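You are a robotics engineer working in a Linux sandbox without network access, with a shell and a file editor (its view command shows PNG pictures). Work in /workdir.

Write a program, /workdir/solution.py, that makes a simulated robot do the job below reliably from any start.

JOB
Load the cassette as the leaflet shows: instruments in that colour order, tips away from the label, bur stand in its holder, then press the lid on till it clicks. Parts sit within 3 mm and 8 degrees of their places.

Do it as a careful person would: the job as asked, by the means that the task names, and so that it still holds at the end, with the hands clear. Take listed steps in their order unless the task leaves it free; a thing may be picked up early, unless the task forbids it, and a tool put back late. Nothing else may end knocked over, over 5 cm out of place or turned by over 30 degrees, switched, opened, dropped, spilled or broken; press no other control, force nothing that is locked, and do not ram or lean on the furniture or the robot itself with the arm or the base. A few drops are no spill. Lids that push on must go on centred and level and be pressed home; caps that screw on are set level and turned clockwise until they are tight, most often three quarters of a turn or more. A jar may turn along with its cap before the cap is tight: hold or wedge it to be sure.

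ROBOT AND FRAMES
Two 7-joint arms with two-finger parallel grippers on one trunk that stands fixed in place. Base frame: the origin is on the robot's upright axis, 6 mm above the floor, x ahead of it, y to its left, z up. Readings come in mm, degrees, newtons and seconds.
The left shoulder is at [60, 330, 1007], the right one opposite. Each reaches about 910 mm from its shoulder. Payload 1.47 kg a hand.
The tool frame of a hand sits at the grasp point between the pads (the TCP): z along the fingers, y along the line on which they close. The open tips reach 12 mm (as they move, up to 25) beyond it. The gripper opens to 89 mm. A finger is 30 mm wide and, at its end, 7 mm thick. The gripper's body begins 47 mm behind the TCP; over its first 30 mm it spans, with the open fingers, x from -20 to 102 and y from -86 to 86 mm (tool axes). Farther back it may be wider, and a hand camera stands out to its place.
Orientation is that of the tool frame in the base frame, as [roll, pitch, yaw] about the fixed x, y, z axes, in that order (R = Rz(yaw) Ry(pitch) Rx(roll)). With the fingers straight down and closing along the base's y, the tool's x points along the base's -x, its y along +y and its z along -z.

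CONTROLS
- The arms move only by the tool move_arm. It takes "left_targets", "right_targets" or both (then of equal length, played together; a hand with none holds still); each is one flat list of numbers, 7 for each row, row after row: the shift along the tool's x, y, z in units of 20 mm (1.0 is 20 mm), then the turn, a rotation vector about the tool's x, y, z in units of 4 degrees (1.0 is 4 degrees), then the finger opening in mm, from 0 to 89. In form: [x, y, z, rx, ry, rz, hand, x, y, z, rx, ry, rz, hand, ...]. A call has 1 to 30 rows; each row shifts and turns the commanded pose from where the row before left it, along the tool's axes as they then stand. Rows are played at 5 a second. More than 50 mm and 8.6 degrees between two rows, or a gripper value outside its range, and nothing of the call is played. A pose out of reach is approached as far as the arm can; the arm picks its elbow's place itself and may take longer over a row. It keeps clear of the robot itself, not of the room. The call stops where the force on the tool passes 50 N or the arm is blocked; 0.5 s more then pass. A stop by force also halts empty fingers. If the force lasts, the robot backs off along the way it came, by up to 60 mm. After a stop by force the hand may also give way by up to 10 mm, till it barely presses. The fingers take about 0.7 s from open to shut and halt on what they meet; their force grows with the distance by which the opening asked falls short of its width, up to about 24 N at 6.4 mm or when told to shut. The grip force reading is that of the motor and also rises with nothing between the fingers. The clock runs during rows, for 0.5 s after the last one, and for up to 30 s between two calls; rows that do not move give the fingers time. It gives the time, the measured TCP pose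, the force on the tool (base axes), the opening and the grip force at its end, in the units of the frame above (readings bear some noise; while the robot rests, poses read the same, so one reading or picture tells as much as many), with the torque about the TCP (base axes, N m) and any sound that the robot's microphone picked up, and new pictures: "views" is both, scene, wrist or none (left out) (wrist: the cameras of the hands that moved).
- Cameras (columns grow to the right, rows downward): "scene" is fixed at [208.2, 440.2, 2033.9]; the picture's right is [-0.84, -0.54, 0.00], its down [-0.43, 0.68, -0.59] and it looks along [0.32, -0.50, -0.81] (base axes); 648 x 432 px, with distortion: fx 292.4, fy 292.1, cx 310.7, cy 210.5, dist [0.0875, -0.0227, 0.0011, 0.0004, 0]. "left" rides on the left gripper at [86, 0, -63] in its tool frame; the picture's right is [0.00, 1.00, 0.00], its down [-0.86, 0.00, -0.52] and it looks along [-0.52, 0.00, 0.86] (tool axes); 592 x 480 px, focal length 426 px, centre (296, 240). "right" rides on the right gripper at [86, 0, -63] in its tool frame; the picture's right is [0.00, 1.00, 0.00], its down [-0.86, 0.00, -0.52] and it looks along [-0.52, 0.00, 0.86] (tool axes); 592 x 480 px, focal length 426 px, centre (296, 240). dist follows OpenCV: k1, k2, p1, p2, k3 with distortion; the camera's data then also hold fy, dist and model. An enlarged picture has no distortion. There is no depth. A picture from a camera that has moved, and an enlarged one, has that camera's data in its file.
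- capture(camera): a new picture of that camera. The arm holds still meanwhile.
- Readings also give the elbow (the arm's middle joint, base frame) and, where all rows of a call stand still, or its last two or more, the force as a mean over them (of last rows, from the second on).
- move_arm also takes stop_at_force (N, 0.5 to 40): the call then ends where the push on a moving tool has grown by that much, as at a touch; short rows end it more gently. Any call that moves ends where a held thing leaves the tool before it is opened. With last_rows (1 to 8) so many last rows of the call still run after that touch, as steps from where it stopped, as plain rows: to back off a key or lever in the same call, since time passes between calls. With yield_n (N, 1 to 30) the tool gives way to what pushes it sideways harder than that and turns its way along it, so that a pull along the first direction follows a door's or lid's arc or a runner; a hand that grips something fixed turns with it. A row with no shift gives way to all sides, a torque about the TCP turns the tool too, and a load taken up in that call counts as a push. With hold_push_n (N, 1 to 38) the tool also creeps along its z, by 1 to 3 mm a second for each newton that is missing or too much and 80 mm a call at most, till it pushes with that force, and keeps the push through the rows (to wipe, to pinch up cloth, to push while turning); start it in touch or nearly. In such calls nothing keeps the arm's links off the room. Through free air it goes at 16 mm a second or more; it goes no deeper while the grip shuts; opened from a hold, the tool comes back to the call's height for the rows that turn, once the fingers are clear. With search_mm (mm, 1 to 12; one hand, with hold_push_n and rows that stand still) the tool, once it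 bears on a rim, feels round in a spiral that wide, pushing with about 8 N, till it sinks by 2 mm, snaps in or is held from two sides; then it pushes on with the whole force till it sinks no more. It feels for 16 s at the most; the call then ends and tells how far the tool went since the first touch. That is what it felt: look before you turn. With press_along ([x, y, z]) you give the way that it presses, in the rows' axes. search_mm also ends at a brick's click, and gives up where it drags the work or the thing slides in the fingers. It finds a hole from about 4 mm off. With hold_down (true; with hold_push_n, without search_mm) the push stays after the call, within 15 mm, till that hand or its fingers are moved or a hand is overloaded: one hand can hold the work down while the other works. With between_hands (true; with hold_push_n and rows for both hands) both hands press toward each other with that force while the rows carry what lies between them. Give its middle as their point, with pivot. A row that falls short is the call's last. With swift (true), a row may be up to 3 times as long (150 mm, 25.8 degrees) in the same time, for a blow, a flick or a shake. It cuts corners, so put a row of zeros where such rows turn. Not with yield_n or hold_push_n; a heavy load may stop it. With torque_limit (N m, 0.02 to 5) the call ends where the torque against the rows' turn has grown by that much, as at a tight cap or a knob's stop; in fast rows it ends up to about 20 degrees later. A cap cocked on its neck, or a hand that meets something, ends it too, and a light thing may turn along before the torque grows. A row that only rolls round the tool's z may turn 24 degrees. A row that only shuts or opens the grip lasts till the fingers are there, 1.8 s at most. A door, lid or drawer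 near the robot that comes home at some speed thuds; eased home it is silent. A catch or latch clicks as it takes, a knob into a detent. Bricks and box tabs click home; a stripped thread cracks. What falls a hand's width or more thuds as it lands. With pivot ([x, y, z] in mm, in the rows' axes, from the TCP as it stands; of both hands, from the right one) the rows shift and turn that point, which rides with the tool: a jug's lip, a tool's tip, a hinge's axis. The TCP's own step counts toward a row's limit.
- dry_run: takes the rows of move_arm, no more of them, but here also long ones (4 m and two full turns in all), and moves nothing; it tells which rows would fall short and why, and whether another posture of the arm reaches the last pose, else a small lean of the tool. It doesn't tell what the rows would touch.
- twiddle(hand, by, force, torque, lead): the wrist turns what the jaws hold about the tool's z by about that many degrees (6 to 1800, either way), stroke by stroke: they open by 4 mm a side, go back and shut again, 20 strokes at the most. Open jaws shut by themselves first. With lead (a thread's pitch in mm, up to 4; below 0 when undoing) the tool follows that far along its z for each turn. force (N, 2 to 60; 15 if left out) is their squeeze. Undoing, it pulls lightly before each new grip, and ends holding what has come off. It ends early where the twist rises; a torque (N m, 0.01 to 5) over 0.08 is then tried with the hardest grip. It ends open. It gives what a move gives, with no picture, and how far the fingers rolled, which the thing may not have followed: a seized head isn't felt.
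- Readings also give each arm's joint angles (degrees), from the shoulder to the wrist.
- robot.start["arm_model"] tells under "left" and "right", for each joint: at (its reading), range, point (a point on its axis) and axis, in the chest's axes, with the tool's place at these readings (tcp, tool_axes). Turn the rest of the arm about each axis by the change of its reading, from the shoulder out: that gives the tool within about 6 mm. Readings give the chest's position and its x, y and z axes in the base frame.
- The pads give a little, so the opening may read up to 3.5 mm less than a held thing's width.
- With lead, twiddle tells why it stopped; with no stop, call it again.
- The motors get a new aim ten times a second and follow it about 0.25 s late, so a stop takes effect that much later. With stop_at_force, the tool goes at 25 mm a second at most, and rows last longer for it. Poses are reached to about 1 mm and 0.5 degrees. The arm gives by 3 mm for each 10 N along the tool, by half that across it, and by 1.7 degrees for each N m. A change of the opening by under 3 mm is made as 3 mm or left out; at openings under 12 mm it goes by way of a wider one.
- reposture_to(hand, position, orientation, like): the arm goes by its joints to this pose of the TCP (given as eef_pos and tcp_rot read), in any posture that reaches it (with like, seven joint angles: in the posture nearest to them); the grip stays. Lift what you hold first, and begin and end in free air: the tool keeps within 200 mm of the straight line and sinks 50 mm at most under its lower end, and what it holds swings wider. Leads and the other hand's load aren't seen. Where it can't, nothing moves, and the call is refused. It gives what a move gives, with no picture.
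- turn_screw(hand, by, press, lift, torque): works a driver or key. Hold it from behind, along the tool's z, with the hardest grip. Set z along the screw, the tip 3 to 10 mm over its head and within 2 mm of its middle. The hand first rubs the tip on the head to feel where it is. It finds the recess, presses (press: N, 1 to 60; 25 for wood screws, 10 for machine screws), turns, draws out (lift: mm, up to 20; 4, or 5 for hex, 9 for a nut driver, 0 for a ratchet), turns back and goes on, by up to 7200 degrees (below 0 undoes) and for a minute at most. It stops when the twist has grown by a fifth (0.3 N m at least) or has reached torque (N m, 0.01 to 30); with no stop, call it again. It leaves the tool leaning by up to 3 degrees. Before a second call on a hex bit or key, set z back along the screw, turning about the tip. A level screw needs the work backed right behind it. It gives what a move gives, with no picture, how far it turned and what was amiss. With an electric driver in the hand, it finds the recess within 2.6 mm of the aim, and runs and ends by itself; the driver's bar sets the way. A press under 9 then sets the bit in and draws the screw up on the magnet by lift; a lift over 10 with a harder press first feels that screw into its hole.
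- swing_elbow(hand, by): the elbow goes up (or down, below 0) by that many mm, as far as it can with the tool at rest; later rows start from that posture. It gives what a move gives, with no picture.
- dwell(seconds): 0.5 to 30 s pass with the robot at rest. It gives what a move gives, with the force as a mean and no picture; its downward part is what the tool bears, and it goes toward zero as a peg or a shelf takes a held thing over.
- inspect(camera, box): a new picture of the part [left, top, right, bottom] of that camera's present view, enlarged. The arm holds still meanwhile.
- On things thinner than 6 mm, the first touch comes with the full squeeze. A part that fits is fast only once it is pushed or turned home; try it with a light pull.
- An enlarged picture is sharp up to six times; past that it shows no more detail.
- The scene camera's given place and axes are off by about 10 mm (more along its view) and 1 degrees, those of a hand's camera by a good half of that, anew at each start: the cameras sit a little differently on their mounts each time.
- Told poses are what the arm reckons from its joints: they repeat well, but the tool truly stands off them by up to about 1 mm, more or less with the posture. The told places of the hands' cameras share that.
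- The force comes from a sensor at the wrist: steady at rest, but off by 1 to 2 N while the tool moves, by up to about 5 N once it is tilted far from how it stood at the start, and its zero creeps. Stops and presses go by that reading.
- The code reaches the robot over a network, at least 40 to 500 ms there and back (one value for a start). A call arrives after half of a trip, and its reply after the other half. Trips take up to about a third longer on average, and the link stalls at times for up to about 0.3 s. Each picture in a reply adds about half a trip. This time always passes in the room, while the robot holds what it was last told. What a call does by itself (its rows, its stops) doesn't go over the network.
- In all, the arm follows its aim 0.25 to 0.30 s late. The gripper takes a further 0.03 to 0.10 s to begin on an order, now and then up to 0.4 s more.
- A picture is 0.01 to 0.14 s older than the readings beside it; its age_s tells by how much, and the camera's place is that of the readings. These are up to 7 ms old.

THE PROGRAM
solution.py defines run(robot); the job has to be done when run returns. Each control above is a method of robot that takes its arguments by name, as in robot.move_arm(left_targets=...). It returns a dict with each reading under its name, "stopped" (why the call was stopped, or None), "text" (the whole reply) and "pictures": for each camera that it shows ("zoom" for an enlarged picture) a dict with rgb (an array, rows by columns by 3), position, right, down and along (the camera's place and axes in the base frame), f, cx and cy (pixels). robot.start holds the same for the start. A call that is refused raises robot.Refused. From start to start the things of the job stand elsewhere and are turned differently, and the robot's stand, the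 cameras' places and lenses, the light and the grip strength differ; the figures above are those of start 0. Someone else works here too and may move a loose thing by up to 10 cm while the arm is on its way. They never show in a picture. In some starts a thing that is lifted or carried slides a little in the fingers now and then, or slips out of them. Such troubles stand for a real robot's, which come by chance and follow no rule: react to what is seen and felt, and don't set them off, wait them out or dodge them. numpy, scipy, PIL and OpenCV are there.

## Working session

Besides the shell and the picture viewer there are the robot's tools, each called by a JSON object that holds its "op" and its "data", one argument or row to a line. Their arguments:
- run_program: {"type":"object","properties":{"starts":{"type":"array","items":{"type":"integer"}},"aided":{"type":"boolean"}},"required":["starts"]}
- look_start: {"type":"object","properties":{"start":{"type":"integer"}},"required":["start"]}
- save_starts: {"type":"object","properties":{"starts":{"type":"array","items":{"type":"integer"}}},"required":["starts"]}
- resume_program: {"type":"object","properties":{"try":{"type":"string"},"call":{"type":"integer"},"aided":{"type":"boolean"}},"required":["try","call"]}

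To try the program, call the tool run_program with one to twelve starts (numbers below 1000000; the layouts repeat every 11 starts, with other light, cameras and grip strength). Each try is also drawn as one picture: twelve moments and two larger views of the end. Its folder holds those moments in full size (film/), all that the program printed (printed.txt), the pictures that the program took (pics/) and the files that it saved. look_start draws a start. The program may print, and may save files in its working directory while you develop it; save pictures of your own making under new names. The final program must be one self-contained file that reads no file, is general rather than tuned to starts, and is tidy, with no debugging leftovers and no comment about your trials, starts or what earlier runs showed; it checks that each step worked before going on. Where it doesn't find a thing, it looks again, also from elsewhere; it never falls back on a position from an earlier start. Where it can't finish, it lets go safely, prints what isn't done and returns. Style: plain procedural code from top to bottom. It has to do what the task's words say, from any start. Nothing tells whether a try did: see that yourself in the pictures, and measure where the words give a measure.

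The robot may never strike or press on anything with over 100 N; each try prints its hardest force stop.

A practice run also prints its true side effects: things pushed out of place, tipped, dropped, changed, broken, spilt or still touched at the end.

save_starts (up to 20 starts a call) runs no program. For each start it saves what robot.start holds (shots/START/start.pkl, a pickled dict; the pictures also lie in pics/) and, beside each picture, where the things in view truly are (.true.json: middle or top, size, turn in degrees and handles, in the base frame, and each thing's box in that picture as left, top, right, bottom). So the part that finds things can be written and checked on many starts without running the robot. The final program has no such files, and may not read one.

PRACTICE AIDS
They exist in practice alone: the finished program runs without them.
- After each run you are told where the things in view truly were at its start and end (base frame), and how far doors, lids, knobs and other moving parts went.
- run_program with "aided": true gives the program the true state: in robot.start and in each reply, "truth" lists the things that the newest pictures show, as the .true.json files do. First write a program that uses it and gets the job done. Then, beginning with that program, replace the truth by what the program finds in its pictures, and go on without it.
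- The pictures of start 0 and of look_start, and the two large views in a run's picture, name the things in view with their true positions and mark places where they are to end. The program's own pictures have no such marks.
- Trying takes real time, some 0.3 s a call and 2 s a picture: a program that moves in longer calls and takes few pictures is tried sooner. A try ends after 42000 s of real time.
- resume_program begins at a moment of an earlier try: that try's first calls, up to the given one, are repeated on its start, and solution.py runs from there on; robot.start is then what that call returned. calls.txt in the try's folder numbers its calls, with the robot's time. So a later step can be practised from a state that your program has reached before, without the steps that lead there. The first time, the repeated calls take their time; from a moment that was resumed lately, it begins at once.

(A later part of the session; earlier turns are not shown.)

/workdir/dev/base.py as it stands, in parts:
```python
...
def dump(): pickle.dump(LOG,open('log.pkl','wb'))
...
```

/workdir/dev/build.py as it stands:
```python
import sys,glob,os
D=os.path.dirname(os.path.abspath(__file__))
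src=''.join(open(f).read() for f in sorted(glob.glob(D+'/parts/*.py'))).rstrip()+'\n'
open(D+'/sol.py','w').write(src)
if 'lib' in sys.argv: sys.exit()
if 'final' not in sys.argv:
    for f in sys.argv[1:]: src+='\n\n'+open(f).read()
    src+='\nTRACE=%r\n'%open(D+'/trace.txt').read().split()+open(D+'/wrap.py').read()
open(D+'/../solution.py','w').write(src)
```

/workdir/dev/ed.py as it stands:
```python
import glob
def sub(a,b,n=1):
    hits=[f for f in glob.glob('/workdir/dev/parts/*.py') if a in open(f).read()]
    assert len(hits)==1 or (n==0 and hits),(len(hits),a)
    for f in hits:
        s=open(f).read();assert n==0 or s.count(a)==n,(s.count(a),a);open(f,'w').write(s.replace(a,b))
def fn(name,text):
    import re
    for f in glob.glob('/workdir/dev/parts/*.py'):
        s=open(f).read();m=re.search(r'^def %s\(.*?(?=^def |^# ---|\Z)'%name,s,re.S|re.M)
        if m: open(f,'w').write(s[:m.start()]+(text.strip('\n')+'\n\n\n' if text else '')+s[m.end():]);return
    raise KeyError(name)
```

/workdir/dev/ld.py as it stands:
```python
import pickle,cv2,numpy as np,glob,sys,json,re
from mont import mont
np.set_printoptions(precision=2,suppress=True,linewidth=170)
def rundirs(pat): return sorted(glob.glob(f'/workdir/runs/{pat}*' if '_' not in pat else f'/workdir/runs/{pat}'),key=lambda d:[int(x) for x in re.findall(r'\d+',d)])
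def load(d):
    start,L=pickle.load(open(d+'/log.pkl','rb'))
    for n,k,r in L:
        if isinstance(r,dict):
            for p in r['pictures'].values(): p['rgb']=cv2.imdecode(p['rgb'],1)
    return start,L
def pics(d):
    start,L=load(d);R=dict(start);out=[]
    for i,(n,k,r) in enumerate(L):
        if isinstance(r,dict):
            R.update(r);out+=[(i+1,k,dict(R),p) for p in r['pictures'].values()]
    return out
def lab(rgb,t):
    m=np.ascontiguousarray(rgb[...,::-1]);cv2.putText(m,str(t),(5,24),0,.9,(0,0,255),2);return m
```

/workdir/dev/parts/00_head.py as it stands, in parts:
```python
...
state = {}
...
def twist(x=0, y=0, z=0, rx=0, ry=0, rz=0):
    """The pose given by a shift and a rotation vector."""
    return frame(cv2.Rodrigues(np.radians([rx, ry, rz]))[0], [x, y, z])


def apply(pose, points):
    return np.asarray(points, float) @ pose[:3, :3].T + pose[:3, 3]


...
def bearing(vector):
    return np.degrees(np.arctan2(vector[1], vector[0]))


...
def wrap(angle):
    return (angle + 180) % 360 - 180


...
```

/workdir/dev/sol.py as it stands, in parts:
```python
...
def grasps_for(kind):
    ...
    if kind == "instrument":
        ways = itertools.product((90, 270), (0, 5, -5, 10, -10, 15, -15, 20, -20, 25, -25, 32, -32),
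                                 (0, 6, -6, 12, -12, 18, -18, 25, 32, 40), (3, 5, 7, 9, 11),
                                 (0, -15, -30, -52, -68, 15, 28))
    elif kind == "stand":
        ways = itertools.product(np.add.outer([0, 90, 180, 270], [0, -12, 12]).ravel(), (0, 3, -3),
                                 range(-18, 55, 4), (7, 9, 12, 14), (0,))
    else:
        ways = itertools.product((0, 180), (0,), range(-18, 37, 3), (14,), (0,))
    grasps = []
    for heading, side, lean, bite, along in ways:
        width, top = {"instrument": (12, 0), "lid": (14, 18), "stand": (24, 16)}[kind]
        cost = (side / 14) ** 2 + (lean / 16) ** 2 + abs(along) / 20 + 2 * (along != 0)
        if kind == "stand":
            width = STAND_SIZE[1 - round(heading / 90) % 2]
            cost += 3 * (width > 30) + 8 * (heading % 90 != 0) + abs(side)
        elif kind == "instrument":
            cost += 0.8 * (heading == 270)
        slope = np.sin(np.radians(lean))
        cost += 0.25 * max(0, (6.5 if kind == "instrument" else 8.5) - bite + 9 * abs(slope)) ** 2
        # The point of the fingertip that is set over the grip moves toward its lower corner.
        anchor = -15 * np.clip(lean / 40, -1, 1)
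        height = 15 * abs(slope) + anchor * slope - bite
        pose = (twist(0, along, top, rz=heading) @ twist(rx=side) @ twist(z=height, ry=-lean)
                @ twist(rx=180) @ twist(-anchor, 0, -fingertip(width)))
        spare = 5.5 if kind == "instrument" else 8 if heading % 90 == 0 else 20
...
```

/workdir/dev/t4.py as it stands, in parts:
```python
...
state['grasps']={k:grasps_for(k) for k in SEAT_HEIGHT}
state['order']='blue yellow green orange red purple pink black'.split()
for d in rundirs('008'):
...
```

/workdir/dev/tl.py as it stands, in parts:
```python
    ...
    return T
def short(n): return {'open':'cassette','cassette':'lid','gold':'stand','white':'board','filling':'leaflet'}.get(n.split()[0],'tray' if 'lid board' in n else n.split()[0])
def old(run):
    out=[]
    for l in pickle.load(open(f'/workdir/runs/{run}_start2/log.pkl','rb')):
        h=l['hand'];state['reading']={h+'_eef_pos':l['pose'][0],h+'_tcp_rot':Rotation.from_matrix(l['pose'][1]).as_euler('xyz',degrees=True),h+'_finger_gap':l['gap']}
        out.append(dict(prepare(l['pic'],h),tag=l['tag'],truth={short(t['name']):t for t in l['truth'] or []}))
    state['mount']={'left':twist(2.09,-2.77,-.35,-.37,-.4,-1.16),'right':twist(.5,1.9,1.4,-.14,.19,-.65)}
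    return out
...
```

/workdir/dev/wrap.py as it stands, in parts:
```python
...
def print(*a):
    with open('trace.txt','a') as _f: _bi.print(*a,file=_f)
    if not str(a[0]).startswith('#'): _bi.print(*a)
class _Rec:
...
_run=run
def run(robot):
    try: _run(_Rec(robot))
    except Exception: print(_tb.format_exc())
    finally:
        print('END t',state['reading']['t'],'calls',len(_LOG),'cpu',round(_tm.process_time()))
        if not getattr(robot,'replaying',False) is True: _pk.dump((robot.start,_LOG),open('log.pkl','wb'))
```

```bash
cd /workdir/dev; python3 - <<'E'
from ed import *
sub("itertools.product((0, 180), (0,), range(-18, 37, 3), (14,), (0,))","itertools.product((0, 90, 180, 270), (0,), range(-18, 37, 3), (14,), (0,))")
sub('''        elif kind == "instrument":
            cost += 0.8''','''        elif kind == "lid" and heading % 180:
            width, cost = 62, cost + 2
        elif kind == "instrument":
            cost += 0.8''')
s=open('wrap.py').read()
s=s.replace("    try: _run(_Rec(robot))\n","    try:\n        _run(_Rec(robot))\n        if robot.start.get('truth'): _Rec(robot).capture(camera='scene')\n")
s=s.replace("open('log.pkl','wb'))","open('log.pkl','wb'));_pk.dump({k:state.get(k) for k in('where','mount','order','board','notches')},open('state.pkl','wb'))")
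open('wrap.py','w').write(s)
E
echo "find_cassette fit_mount feel_floor read_leaflet survey sight find examine track_cassette plan pick_up lower carry misplacement astray press_lid seen_hold follow_cassette" > trace.txt
cat > ev.py <<'E'
from tl import *
HALF=dict(blue=0,yellow=.5,green=.5,orange=1.5,red=2,purple=2,pink=.5,black=.5)
order='blue yellow green orange red purple pink black'.split()
for d in rundirs(sys.argv[1]):
    try: start,L=pickle.load(open(d+'/log.pkl','rb'))
    except Exception as e: print(d,e);continue
    S=pickle.load(open(d+'/state.pkl','rb'));T={};rel={};ev=[];F=0
    for i,(n,k,r) in enumerate(L):
        if not isinstance(r,dict): ev.append(f'#{i+1}REF');continue
        tr={short(t['name']):t for t in r.get('truth') or []};T.update(tr)
        for m in tr:
            if 'cassette' in T: rel[m]=(tr[m],T['cassette'])
        if r.get('stopped') and 'left the tool' in r['stopped']: ev.append(f'#{i+1}DROP')
        if r.get('heard'): ev.append(f'#{i+1}{r["heard"]}')
    o=d.split('/')[-1]
    for m in order+['stand','lid']:
        if m not in rel: continue
        t,c=rel[m];my=bearing(S['where']['cassette'][:,0]);yaw=my if abs(wrap(my-c['yaw']))<.8 else c['yaw']
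        C=twist(*c['centre'],rz=yaw);p=apply(inv(C),t['centre'])-([-108+25*order.index(m),-HALF[m],2] if m in order else [105,0,2] if m=='stand' else [0,0,22])
        dy=wrap(t['yaw']-yaw);dy=dy if m in order else wrap(2*dy)/2
        o+=f" {m[:3]}({p[0]:.1f},{p[1]:.1f},{p[2]:.0f};{dy:.0f},{t['tilt']})"+('!!' if norm(p)>2.5 or abs(dy)>5 or t['tilt']>7 else '')
    print(o,*ev,'|',open(d+'/trace.txt').read().strip().split('\n')[-1])
E
python3 build.py
```

```text
(no output)
```

{"op": "run_program", "data": {
  "starts": [3],
  "aided": true
}}

```text
start 3: the program ran to its end; ended at 607 s after 292 calls; force stops 0; side effects: none; picture: runs/009_start3/film.png
truly, at the start (base frame, mm): open instrument cassette middle [696.0, -94.0, 766.0], turned -111.0 degrees; blue mouth mirror middle [697.0, -398.0, 768.0], turned 174.0 degrees; yellow dental probe middle [605.0, -389.0, 768.0], turned -6.0 degrees; green gum probe middle [759.0, -405.0, 768.0], turned 174.0 degrees; orange spoon excavator middle [543.0, -381.0, 769.0], turned 174.0 degrees; red filling plugger middle [636.0, -393.0, 769.0], turned -6.0 degrees; purple ball burnisher middle [728.0, -403.0, 769.0], turned -6.0 degrees; pink hand scaler middle [574.0, -385.0, 769.0], turned 174.0 degrees; black cement spatula middle [667.0, -395.0, 769.0], turned 174.0 degrees; gold bur stand middle [803.0, -409.0, 766.0], turned -6.0 degrees; cassette lid middle [736.0, 234.0, 768.0], turned -6.0 degrees; white instrument board middle [675.0, -396.0, 760.0], turned -96.0 degrees
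truly, at the end (base frame, mm): open instrument cassette middle [696.0, -94.0, 766.0], turned -111.0 degrees; blue mouth mirror middle [734.0, 7.0, 767.0], turned -111.0 degrees; yellow dental probe middle [726.0, -16.0, 767.0], turned -110.0 degrees; green gum probe middle [718.0, -40.0, 767.0], turned -111.0 degrees; orange spoon excavator middle [706.0, -62.0, 768.0], turned -111.0 degrees; red filling plugger middle [699.0, -86.0, 768.0], turned -111.0 degrees; purple ball burnisher middle [687.0, -109.0, 768.0], turned -111.0 degrees; pink hand scaler middle [681.0, -133.0, 768.0], turned -111.0 degrees; black cement spatula middle [672.0, -157.0, 768.0], turned -111.0 degrees; gold bur stand middle [659.0, -191.0, 769.0], turned 69.0 degrees; cassette lid middle [736.0, 234.0, 768.0], turned -6.0 degrees; white instrument board middle [675.0, -396.0, 760.0], turned -96.0 degrees; teal t-shirt middle [846.0, 615.0, 751.0], its own corners (two of the hem, then the upper outer ends) [[586.0, 433.0, 751.0], [587.0, 798.0, 752.0], [974.0, 889.0, 752.0], [972.0, 340.0, 752.0]], the middle of its top edge [1070.0, 614.0, 751.0], 100% lying open
Stopped: the cassette is not to be seen. Not done: the lid.
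END t 606.2 calls 292 cpu 80
```

```bash
cd /workdir/dev; python3 ev.py 009; cut -c1-170 ../runs/009_start3/trace.txt | head -48; echo ...; cut -c1-170 ../runs/009_start3/trace.txt | tail -42; grep -c . ../runs/009_start3/trace.txt; grep -E "False|misplacement.*-> [0-9]\." ../runs/009_start3/trace.txt | cut -c1-60 | paste - - -
```

```text
009_start3 blu(0.1,-0.3,-1;-0,90)!! yel(-0.6,0.8,-1;1,90)!! gre(-0.3,1.9,-1;-0,90)!! ora(-0.5,-0.5,0;-0,90)!! red(-0.5,2.0,0;-0,90)!! pur(0.2,-1.1,0;-0,90)!! pin(-0.2,0.3,0;-0,90)!! bla(0.4,0.4,0;-0,90)!! sta(-1.2,-0.1,1;-0,0) lid(-320.8,-79.1,-20;-75,0)!! | END t 606.2 calls 292 cpu 80
#4 find_cassette  -> None [3.1s]
#15 fit_mount left -> True [0.0s]
#17  track_cassette  -> True [0.0s]
#19 t=48 move_arm STOP stopped in row 12 (left hand): the force on the tool changed HEARD None
#20 feel_floor left -> 754.10 [0.1s]
#20 fit_mount left -> True [0.0s]
#31 fit_mount right -> True [0.0s]
#33  track_cassette  -> True [0.0s]
#35 t=84 move_arm STOP stopped in row 11 (right hand): the force on the tool change HEARD None
#36 feel_floor right -> 754.10 [0.1s]
#36 fit_mount right -> True [0.0s]
#39 read_leaflet  -> (blue, yellow, green, orange, red, purple, pink, black) [0.9s]
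#45  sight black -> (0.93, <665.3 -396.0 765.3 -0.0 0.6 174.1>) [0.5s]
#45  sight blue -> (0.97, <696.6 -398.6 768.1 0.0 -0.8 174.0>) [0.5s]
#45  sight green -> (0.97, <758.3 -404.8 768.7 0.0 -0.8 174.1>) [0.5s]
#45  sight orange -> (0.95, <540.7 -382.8 765.8 -0.0 1.1 174.5>) [0.5s]
#45  sight pink -> (0.93, <568.9 -387.6 759.5 -0.0 3.7 175.4>) [0.5s]
#45  sight purple -> (0.94, <727.4 -403.0 765.9 -0.0 0.8 -5.9>) [0.5s]
#45  sight red -> (0.75, <634.1 -394.0 765.8 0.0 -0.9 -5.7>) [0.5s]
#45  sight yellow -> (0.69, <601.6 -383.5 759.0 0.0 -1.1 -5.6>) [0.5s]
#45  sight stand -> (0.98, <801.8 -408.2 756.5 -0.0 -1.3 174.5>) [0.5s]
#45  sight lid -> (1, <734.5 234.3 764.8 -0.2 -0.0 174.2>) [1.6s]
#45 survey  -> None [6.1s]
#45 plan blue -> (right, {pose:<3.0 -0.4 17.2 -174.0 -10.0 -90.0>, width:12, gap:17.50, cost:0.65, exact:True}, <733.8 7.0 767.9 0.0 0.0 -110.8>) [0.0s]
#49 examine blue right -> True [0.2s]
#49 misplacement blue -> 295.12 [0.0s]
#49 plan blue -> (right, {pose:<3.0 -0.4 17.2 -174.0 -10.0 -90.0>, width:12, gap:17.50, cost:0.65, exact:True}, <733.8 7.0 767.9 0.0 0.0 -110.8>) [0.0s]
#53 pick_up blue right -> True [0.0s]
#55  seen_hold blue -> <3.0 -0.4 17.2 -174.0 -10.0 -90.0> [0.0s]
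#55  track_cassette  -> True [0.0s]
#57 t=137 move_arm STOP stopped in row 14 (right hand): the force on the tool change HEARD None
#57  lower blue right -> True [0.0s]
#59 carry blue right -> True [0.1s]
#59 misplacement blue -> 0.67 [0.0s]
#63  track_cassette  -> True [0.0s]
#63 examine blue right -> True [0.2s]
#63 misplacement blue -> 0.98 [0.0s]
#63 plan yellow -> (right, {pose:<3.8 -0.0 21.7 180.0 -10.0 -90.0>, width:12, gap:17.50, cost:3.57, exact:True}, <725.0 -16.3 768.0 0.0 0.0 -110.8>) [0.1s]
#67 examine yellow right -> True [0.2s]
#67 misplacement yellow -> 274.57 [0.0s]
#67 plan yellow -> (right, {pose:<5.2 -0.0 19.3 180.0 -15.0 -90.0>, width:12, gap:17.50, cost:1.71, exact:True}, <725.0 -16.3 768.0 0.0 0.0 -110.8>) [0.0s]
#71 pick_up yellow right -> True [0.0s]
#73  seen_hold yellow -> <5.2 -0.0 19.3 180.0 -15.0 -90.0> [0.0s]
#73  track_cassette  -> True [0.0s]
#75 t=170 move_arm STOP stopped in row 13 (right hand): the force on the tool change HEARD None
#75  lower yellow right -> True [0.0s]
#77 carry yellow right -> True [0.1s]
#77 misplacement yellow -> 1.29 [0.0s]
...
#211 pick_up stand right -> True [0.0s]
#213  seen_hold stand -> <0.1 -0.0 31.0 -174.0 0.0 -0.0> [0.0s]
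#213  track_cassette  -> True [0.0s]
#215 t=418 move_arm STOP stopped in row 9 (right hand): the force on the tool changed HEARD None
#217 t=423 move_arm STOP stopped in row 13 (right hand): the force on the tool change HEARD None
#217  lower stand right -> True [0.0s]
#219 carry stand right -> True [0.1s]
#219 misplacement stand -> 0.69 [0.0s]
#223  track_cassette  -> True [0.0s]
#223 examine stand right -> True [0.2s]
#223 misplacement stand -> 2.72 [0.0s]
#223 plan stand -> (right, {pose:<0.0 -0.0 32.1 -178.0 0.0 -0.0>, width:50, gap:58, cost:3.84, exact:True}, <658.4 -191.9 756.1 0.0 0.0 -110.8>) [0.1s]
#227 pick_up stand right -> True [0.0s]
#229  seen_hold stand -> <0.0 -0.0 32.1 -178.0 0.0 -0.0> [0.0s]
#229  track_cassette  -> True [0.0s]
#231 t=446 move_arm STOP stopped in row 8 (right hand): the force on the tool changed HEARD None
#233 t=449 move_arm STOP stopped in row 8 (right hand): the force on the tool changed HEARD None
#235 t=452 move_arm STOP stopped in row 8 (right hand): the force on the tool changed HEARD None
#237 t=456 move_arm STOP stopped in row 6 (right hand): the force on the tool changed HEARD None
#239 t=460 move_arm STOP stopped in row 10 (right hand): the force on the tool change HEARD None
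#241 t=465 move_arm STOP stopped in row 8 (right hand): the force on the tool changed HEARD None
#243 t=469 move_arm STOP stopped in row 12 (right hand): the force on the tool change HEARD None
#243  lower stand right -> True [0.1s]
#245 carry stand right -> True [0.1s]
#245 misplacement stand -> 1.76 [0.0s]
#249  track_cassette  -> True [0.0s]
#249 examine stand right -> True [0.2s]
#249 misplacement stand -> 2.68 [0.0s]
#249 plan stand -> (right, {pose:<-0.0 -0.0 32.1 178.0 0.0 -0.0>, width:50, gap:58, cost:3.84, exact:True}, <658.0 -191.9 755.9 0.0 0.0 -110.8>) [0.1s]
#253 pick_up stand right -> True [0.0s]
#255  seen_hold stand -> <-0.0 -0.0 32.1 178.0 0.0 -0.0> [0.0s]
#255  track_cassette  -> True [0.0s]
#257 t=496 move_arm STOP stopped in row 10 (right hand): the force on the tool change HEARD None
#257  lower stand right -> True [0.0s]
#259 carry stand right -> True [0.1s]
#259 misplacement stand -> 1.45 [0.0s]
#263  track_cassette  -> True [0.0s]
#263 examine stand right -> True [0.2s]
#263 misplacement stand -> 1.30 [0.0s]
#267  track_cassette  -> False [0.0s]
Stopped: the cassette is not to be seen. Not done: the lid.
END t 606.2 calls 292 cpu 80
191
#59 misplacement blue -> 0.67 [0.0s]	#63 misplacement blue -> 0.98 [0.0s]	#77 misplacement yellow -> 1.29 [0.0s]
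#81 misplacement yellow -> 2.30 [0.0s]	#91 misplacement yellow -> 0.67 [0.0s]	#95 misplacement yellow -> 0.31 [0.0s]
#109 misplacement green -> 1.09 [0.0s]	#113 misplacement green -> 1.00 [0.0s]	#127 misplacement orange -> 0.89 [0.0s]
#131 misplacement orange -> 1.13 [0.0s]	#145 misplacement red -> 1.85 [0.0s]	#149 misplacement red -> 1.58 [0.0s]
#163 misplacement purple -> 1.54 [0.0s]	#167 misplacement purple -> 1.50 [0.0s]	#181 misplacement pink -> 0.98 [0.0s]
#185 misplacement pink -> 0.38 [0.0s]	#199 misplacement black -> 0.47 [0.0s]	#203 misplacement black -> 1.24 [0.0s]
#219 misplacement stand -> 0.69 [0.0s]	#223 misplacement stand -> 2.72 [0.0s]	#245 misplacement stand -> 1.76 [0.0s]
#249 misplacement stand -> 2.68 [0.0s]	#259 misplacement stand -> 1.45 [0.0s]	#263 misplacement stand -> 1.30 [0.0s]
#267  track_cassette  -> False [0.0s]		
```

View /workdir/runs/009_start3/film.png

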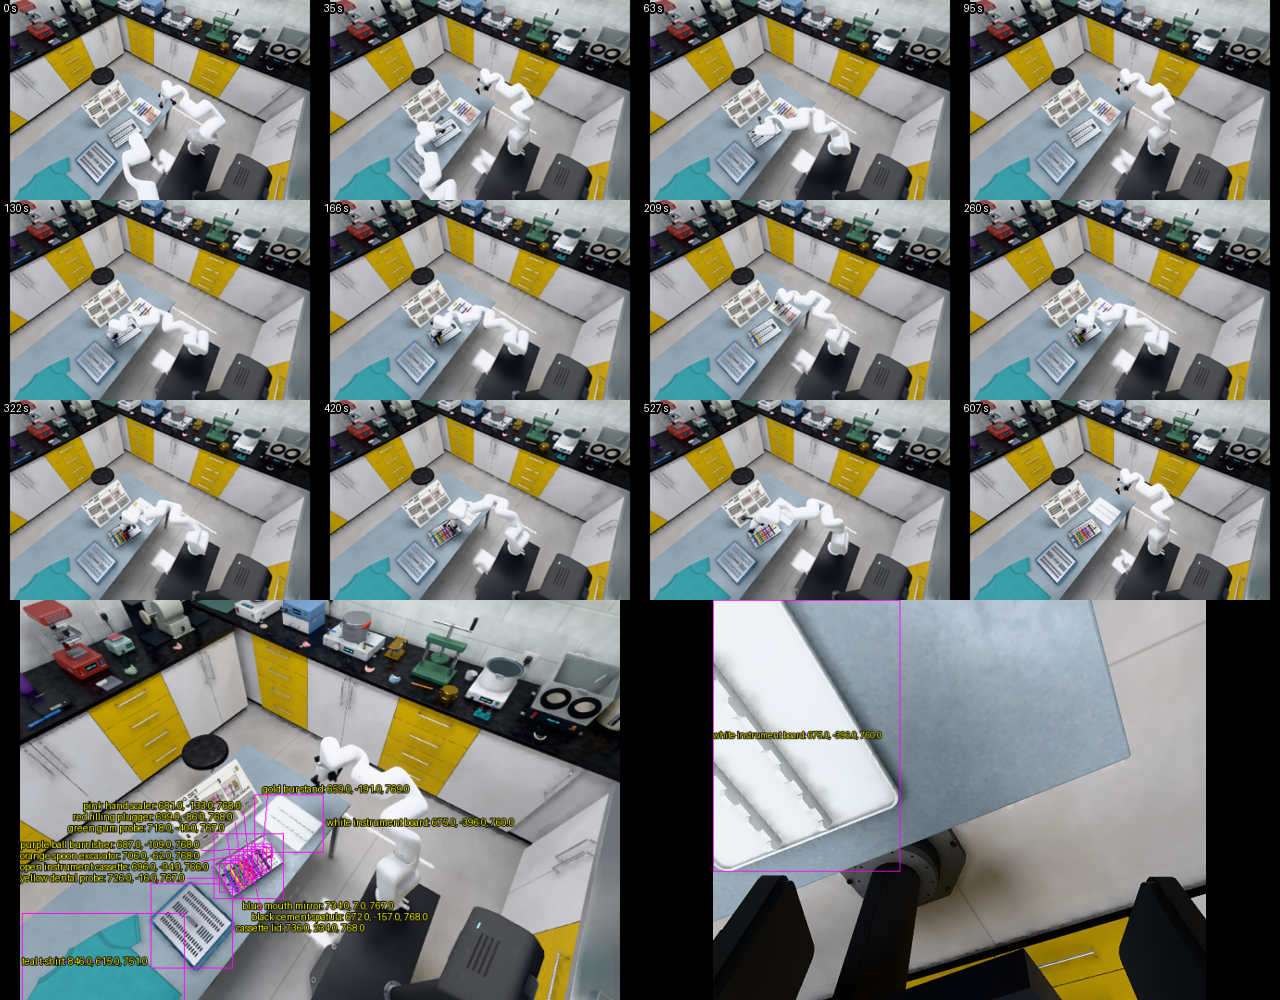

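```bash
cd /workdir/dev; wc -l parts/*.py; cat parts/00_head.py parts/10_motion.py parts/20_pictures.py
```

```text
   91 parts/00_head.py
  140 parts/10_motion.py
  113 parts/20_pictures.py
   88 parts/30_plates.py
  137 parts/40_parts.py
   49 parts/45_leaflet.py
  210 parts/50_looking.py
  180 parts/60_plan.py
  126 parts/70_handle.py
  136 parts/80_job.py
 1270 total
"""Load the instrument cassette as its leaflet shows, then press the lid on.

Lengths are in mm, angles in degrees and poses are 4 x 4 matrices in the base frame.
"""
import itertools

import cv2
import numpy as np
from numpy.linalg import inv, norm
from scipy import ndimage
from scipy.optimize import least_squares
from scipy.spatial.transform import Rotation

SIDE = {"left": 1, "right": -1}
SHOULDER = {hand: np.array([60.0, 330.0 * side, 1007.0]) for hand, side in SIDE.items()}
CAMERA_AT = np.array([86.0, 0.0, -63.0])
CAMERA_ALONG = np.array([-0.5166, 0.0, 0.8563])
OPEN = 89.0
WRIST_LIMIT = 150
UP = np.array([0.0, 0.0, 1.0])

# A finger as blocks: distance from its tip, thickness, half width.
FINGER = [(0, 7, 15), (8, 13.2, 15), (41, 23, 17), (52, 42, 20)]

# Colours as hue, its tolerance, and the least and greatest saturation.
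COLOURS = {"blue": (219, 16, 0.52, 2), "yellow": (50, 13, 0.4, 2), "green": (135, 28, 0.35, 2),
           "orange": (25, 12, 0.45, 2), "red": (0, 12, 0.6, 2), "purple": (270, 26, 0.35, 2),
           "pink": (334, 20, 0.2, 0.62), "stand": (48, 17, 0.14, 2)}
INSTRUMENTS = ["black", "blue", "green", "orange", "pink", "purple", "red", "yellow"]

# An instrument's y runs along its axis toward the tip. The handle's outline is y and radius.
HANDLE = np.array([(-84, 3.7), (-80.7, 5.9), (-33, 5.9), (-24, 5.4), (-1, 5.4), (8, 5.9),
                   (39, 5.9), (42, 4.0)])
STAND_SIZE = (24, 50, 16)

# The cassette's frame lies on its floor, x toward the holder and y away from the label.
# The lid's frame lies on its top plate.
FLOOR_HEIGHT = 5.0
HOLE_PITCH = 12.5
HOLE_ROWS = (-68, -45, 0, 45, 68)
WALL = ((0, 0), (134, 94), 29)  # middle, half sizes, top
HOLDER = ((105, 0), (15.3, 28.3), 7)
SLOTS = -108 + 25 * np.arange(8)
SEAT_HEIGHT = {"instrument": 13.8, "stand": 2.0, "lid": 32.0}
BOARD_SEAT_HEIGHT = 19.5  # of an instrument's axis above the table
CARRY_HEIGHT = 48  # of a load's lowest point above the table

state = {}


# ---------------------------------------------------------------- geometry

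def frame(rotation, position):
    pose = np.eye(4)
    pose[:3, :3], pose[:3, 3] = rotation, position
    return pose


def twist(x=0, y=0, z=0, rx=0, ry=0, rz=0):
    """The pose given by a shift and a rotation vector."""
    return frame(cv2.Rodrigues(np.radians([rx, ry, rz]))[0], [x, y, z])


def apply(pose, points):
    return np.asarray(points, float) @ pose[:3, :3].T + pose[:3, 3]


def turn_of(pose):
    return Rotation.from_matrix(pose[:3, :3]).as_rotvec(degrees=True)


def bearing(vector):
    return np.degrees(np.arctan2(vector[1], vector[0]))


def direction(angle):
    return np.array([np.cos(np.radians(angle)), np.sin(np.radians(angle))])


def wrap(angle):
    return (angle + 180) % 360 - 180


def unit(vectors):
    return vectors / (norm(vectors, axis=-1, keepdims=True) + 1e-12)


def grid(xs, ys, zs):
    return np.array(list(itertools.product(xs, ys, zs)), float)


# ---------------------------------------------------------------- moving the arms

def tool_pose(position, heading, lean=0, side_lean=0):
    """Fingers down with the camera toward heading; lean swings their tips that way too."""
    return twist(*position, rz=heading) @ twist(rx=side_lean, ry=-lean) @ twist(rx=180)


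def tool_angles(pose):
    """The heading, lean and side lean of a tool pose."""
    leaning = unit(pose[:2, 2]) * np.degrees(np.arccos(np.clip(-pose[2, 2], -1, 1)))
    heading = bearing((twist(rx=-leaning[1], ry=leaning[0]) @ pose)[:, 0])
    return heading, leaning @ direction(heading), leaning @ direction(heading + 90)


def fingertip(gap):
    """How far the fingertips reach beyond the TCP."""
    return np.interp(gap, [0, 12, 24, 30, 50, 60, 89], [24.2, 25, 25, 24.7, 22.6, 20.9, 12.1])


def wrist_offset(hand, poses):
    return poses[..., :3, 3] - 247 * poses[..., :3, 2] - SHOULDER[hand]


def slack(hand, poses):
    """How much farther the arm could stretch than these tool poses ask."""
    offset = wrist_offset(hand, poses)
    along = (offset * poses[..., :3, 2]).sum(-1)
    across = np.sqrt(np.maximum((offset ** 2).sum(-1) - along ** 2, 0))
    return 648.8 - np.hypot(along, across - 76)


def wrist_angle(hand, poses):
    """About how far the last joint stands from its middle at these tool poses."""
    forearm = unit(wrist_offset(hand, poses)) - 0.45 * UP
    return np.degrees(np.arctan2((forearm * poses[..., :3, 1]).sum(-1),
                                 (forearm * poses[..., :3, 0]).sum(-1)))


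def within_reach(hand, pose, spare=6):
    """The pose, drawn toward the shoulder as far as the arm needs."""
    inward = unit(SHOULDER[hand][:2] - pose[:2, 3])
    for _ in range(4):
        pose = twist(*(inward * max(0, spare - slack(hand, pose)))) @ pose
    return pose


def call(control, **arguments):
    reply = getattr(state["robot"], control)(**arguments)
    state["reading"].update(reply)
    state["clicked"] |= any(word in str(reply.get("heard")) for word in ("click", "snap"))
    return reply


def reading(hand, name):
    return np.array(state["reading"][f"{hand}_{name}"], float)


def tool(hand):
    rotation = Rotation.from_euler("xyz", reading(hand, "tcp_rot"), degrees=True)
    return frame(rotation.as_matrix(), reading(hand, "eef_pos"))


def is_at(hand, pose):
    error = inv(pose) @ tool(hand)
    return norm(error[:3, 3]) < 3.5 and norm(turn_of(error)) < 2


def waypoints(hand, start, goal, step):
    """A direct path on which a load stays level and turns the way round that the wrist allows."""
    ends = []
    for pose in (start, goal):
        heading, *leans = tool_angles(pose)
        expected = bearing(wrist_offset(hand, pose)) + wrist_angle(hand, pose)
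        ends.append(np.r_[pose[:3, 3], expected + wrap(heading - expected), leans])
    change = ends[1] - ends[0]
    count = int(max(norm(change[:3]) / step, norm(change[3:]) / min(6.0, step))) + 1
    between = np.linspace(*ends, count + 1)[1:-1]
    return [within_reach(hand, tool_pose(v[:3], *v[3:]), 1) for v in between] + [goal]


def move(hand, *legs, gap=None, **options):
    """Follow legs given as (pose, mm a row). Returns the last reply."""
    if gap is not None:
        state["gap"][hand] = float(gap)
    path = [state["aim"][hand]]
    for pose, step in legs:
        path += waypoints(hand, path[-1], pose, step)
    steps = [inv(a) @ b for a, b in zip(path, path[1:])]
    rows = np.array([[*s[:3, 3] / 20, *turn_of(s) / 4, state["gap"][hand]] for s in steps])
    for first in range(0, len(rows), 30):
        targets = {f"{hand}_targets": rows[first:first + 30].ravel().tolist()}
        reply = call("move_arm", **targets, **options)
        if reply["stopped"]:
            break
    on_track = not reply["stopped"] and is_at(hand, path[-1])
    state["aim"][hand] = path[-1] if on_track else tool(hand)
    return reply


def set_gap(hand, gap, rows=3):
    return move(hand, *[(state["aim"][hand], 1)] * rows, gap=gap)


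def parking_pose(hand):
    return tool_pose([560, 580 * SIDE[hand], 980], 30 * SIDE[hand])


def unfold(hand):
    """Go to the parking pose by the joints, into the posture with the elbow up."""
    pose = parking_pose(hand)
    angles = Rotation.from_matrix(pose[:3, :3]).as_euler("xyz", degrees=True)
    try:
        call("reposture_to", hand=hand, position=pose[:3, 3].tolist(),
             orientation=angles.tolist(), like=[-30, 30, 0, 80, 0, 70, 0])
    except state["robot"].Refused:
        move(hand, (pose, 40))
    state["aim"][hand] = pose if is_at(hand, pose) else tool(hand)


def park(hand):
    if not is_at(hand, parking_pose(hand)):
        here = state["aim"][hand]
        raised = within_reach(hand, twist(z=max(0, 950 - here[2, 3])) @ here)
        move(hand, (raised, 40), (parking_pose(hand), 40))
    if not is_at(hand, parking_pose(hand)):
        unfold(hand)
    if norm(tool(hand)[:3, 3] - parking_pose(hand)[:3, 3]) > 60:
        raise RuntimeError(f"the {hand} arm cannot be moved out of the way")


def travel(hand, pose, gap=None):
    """Move through free air, with the other arm out of the way. Tells whether it arrived."""
    park("left" if hand == "right" else "right")
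    for _ in range(2):
        reply = move(hand, (pose, 40), (pose, 40), gap=gap)
        if reply["stopped"] or is_at(hand, pose):
            break
    return is_at(hand, pose)


# ---------------------------------------------------------------- pictures

def prepare(shot, hand):
    """Add a balanced copy, the camera's told pose and the fingers' state to a camera's shot."""
    rgb = cv2.GaussianBlur(shot["rgb"].astype(np.float32), (0, 0), 0.8)
    pixels = rgb[::4, ::4].reshape(-1, 3)
    greys = pixels[(pixels.min(1) > 0.7 * pixels.max(1)) & (pixels.max(1) < 250)]
    if len(greys) > 100:
        white = greys[greys.sum(1) >= np.percentile(greys.sum(1), 90)].mean(0)
        rgb *= white.mean() / white
    axes = Rotation.from_matrix(np.c_[shot["right"], shot["down"], shot["along"]]).as_matrix()
    return dict(shot, hand=hand, balanced=rgb, told=frame(axes, shot["position"]),
                grey=rgb @ np.float32([0.6, 0.4, 0]),
                tool=tool(hand), gap=float(reading(hand, "finger_gap")))


def look(hand):
    return prepare(call("capture", camera=hand)["pictures"][hand], hand)


def camera(picture):
    return picture["told"] @ state["mount"][picture["hand"]]


def project(picture, pose, points):
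    """The pixels at which points given in the frame pose are seen."""
    seen = apply(inv(camera(picture)) @ pose, points)
    centre = [picture["cx"] - 0.5, picture["cy"] - 0.5]
    return seen[..., :2] / np.maximum(seen[..., 2:], 1) * picture["f"] + centre


def sample(image, pixels, outside=np.nan):
    return ndimage.map_coordinates(image, [pixels[..., 1], pixels[..., 0]], order=1, cval=outside)


def cover(picture, mask, pose, corners):
    """Clear the part of the mask that a convex body hides."""
    pixels = np.clip(project(picture, pose, corners), -5000, 5000).round().astype(np.int32)
    cv2.fillConvexPoly(mask, cv2.convexHull(pixels), 0)


def unhidden(picture):
    """1 where the fingers leave the view free, else 0."""
    mask = np.ones(picture["grey"].shape, np.float32)
    inner, tip = picture["gap"] / 2, fingertip(picture["gap"])
    for (back, thick, half), side in itertools.product(FINGER, (-1, 1)):
        ys = [side * (inner - 1), side * (inner + thick + 4)]
        cover(picture, mask, picture["tool"], grid([-half - 2, half + 2], ys, [tip - back + 2, -40]))
    return mask


def ramp(values, middle, width):
    return np.clip((values - middle) / width + 0.5, 0, 1)


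def colour_map(picture, name):
    """How well each pixel matches a part's colour, from 0 to 1, with highlights filled in."""
    hue, saturation, value = cv2.split(cv2.cvtColor(picture["balanced"], cv2.COLOR_RGB2HSV))
    chroma = saturation * value
    if name == "black":
        around = cv2.morphologyEx(value, cv2.MORPH_CLOSE, np.ones((101, 101), np.uint8))
        match = (ramp(np.log((around + 10) / (value + 10)), 0.9, 1.0)
                 * ramp(value, 80, -50) * ramp(chroma, 20, -16))
    else:
        middle, tolerance, least, most = COLOURS[name]
        saturation = chroma / (value + 8)
        match = (ramp(abs(wrap(hue - middle)), tolerance, -8) * ramp(chroma, 16, 12)
                 * ramp(saturation, least, 0.14) * ramp(saturation, most, -0.14))
        # Light that a part throws on its surroundings has its hue, but far less of it.
        strongest = cv2.dilate(match * chroma, np.ones((25, 25), np.uint8))
        match *= ramp(chroma / (strongest + 1) + ramp(value, 200, 80) * 0.2, 0.35, 0.3)
    size = 9 if name == "stand" else 5
    return cv2.morphologyEx(match, cv2.MORPH_CLOSE, np.ones((size, size), np.uint8))


def search(picture, image, template, height, yaws):
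    """The score and pose at which a template of 2 mm cells best matches a level plane."""
    eye = camera(picture)
    distance = (eye[2, 3] - height) / max(-eye[2, 2], 0.5)
    cells = int(0.45 * distance)
    plane = twist(*(eye[:2, 3] + eye[:2, 2] * distance - 2 * cells), height)
    ys, xs = np.indices((2 * cells, 2 * cells)) * 2.0
    pixels = project(picture, plane, np.dstack([xs, ys, 0 * xs])).astype(np.float32)
    flat = cv2.remap(image * unhidden(picture), pixels, None, cv2.INTER_LINEAR)
    middle = len(template) // 2
    best = (-np.inf, plane)
    for yaw in yaws:
        turning = cv2.getRotationMatrix2D((middle, middle), -float(yaw), 1)
        kernel = cv2.warpAffine(template, turning, template.shape)
        scores = cv2.filter2D(flat, -1, kernel, borderType=cv2.BORDER_CONSTANT)
        _, score, _, (x, y) = cv2.minMaxLoc(scores)
        if score > best[0]:
            best = (score, plane @ twist(2 * x, 2 * y, rz=yaw))
    return best


def adjust(pose, prior, spread, misfit):
    """The pose with the least misfit in pixels, held to prior within spread on each axis."""
    def residuals(change):
        return np.r_[misfit(prior @ twist(*change)), 0.5 * change / spread]

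    offset = inv(prior) @ pose
    start = np.r_[offset[:3, 3], turn_of(offset)]
    weights = np.ones(len(residuals(start)))
    for _ in range(8):
        errors = residuals(start)
        slopes = np.array([residuals(start + step) - errors for step in 0.01 * np.eye(6)]).T / 0.01
        scale = max(0.5, 2 * np.median(abs(errors)))
        weights[:-6] = 1 / np.sqrt(np.hypot(1, errors[:-6] / scale))
        start = start - np.linalg.lstsq(slopes * weights[:, None], errors * weights, rcond=None)[0]
    return prior @ twist(*start)
```

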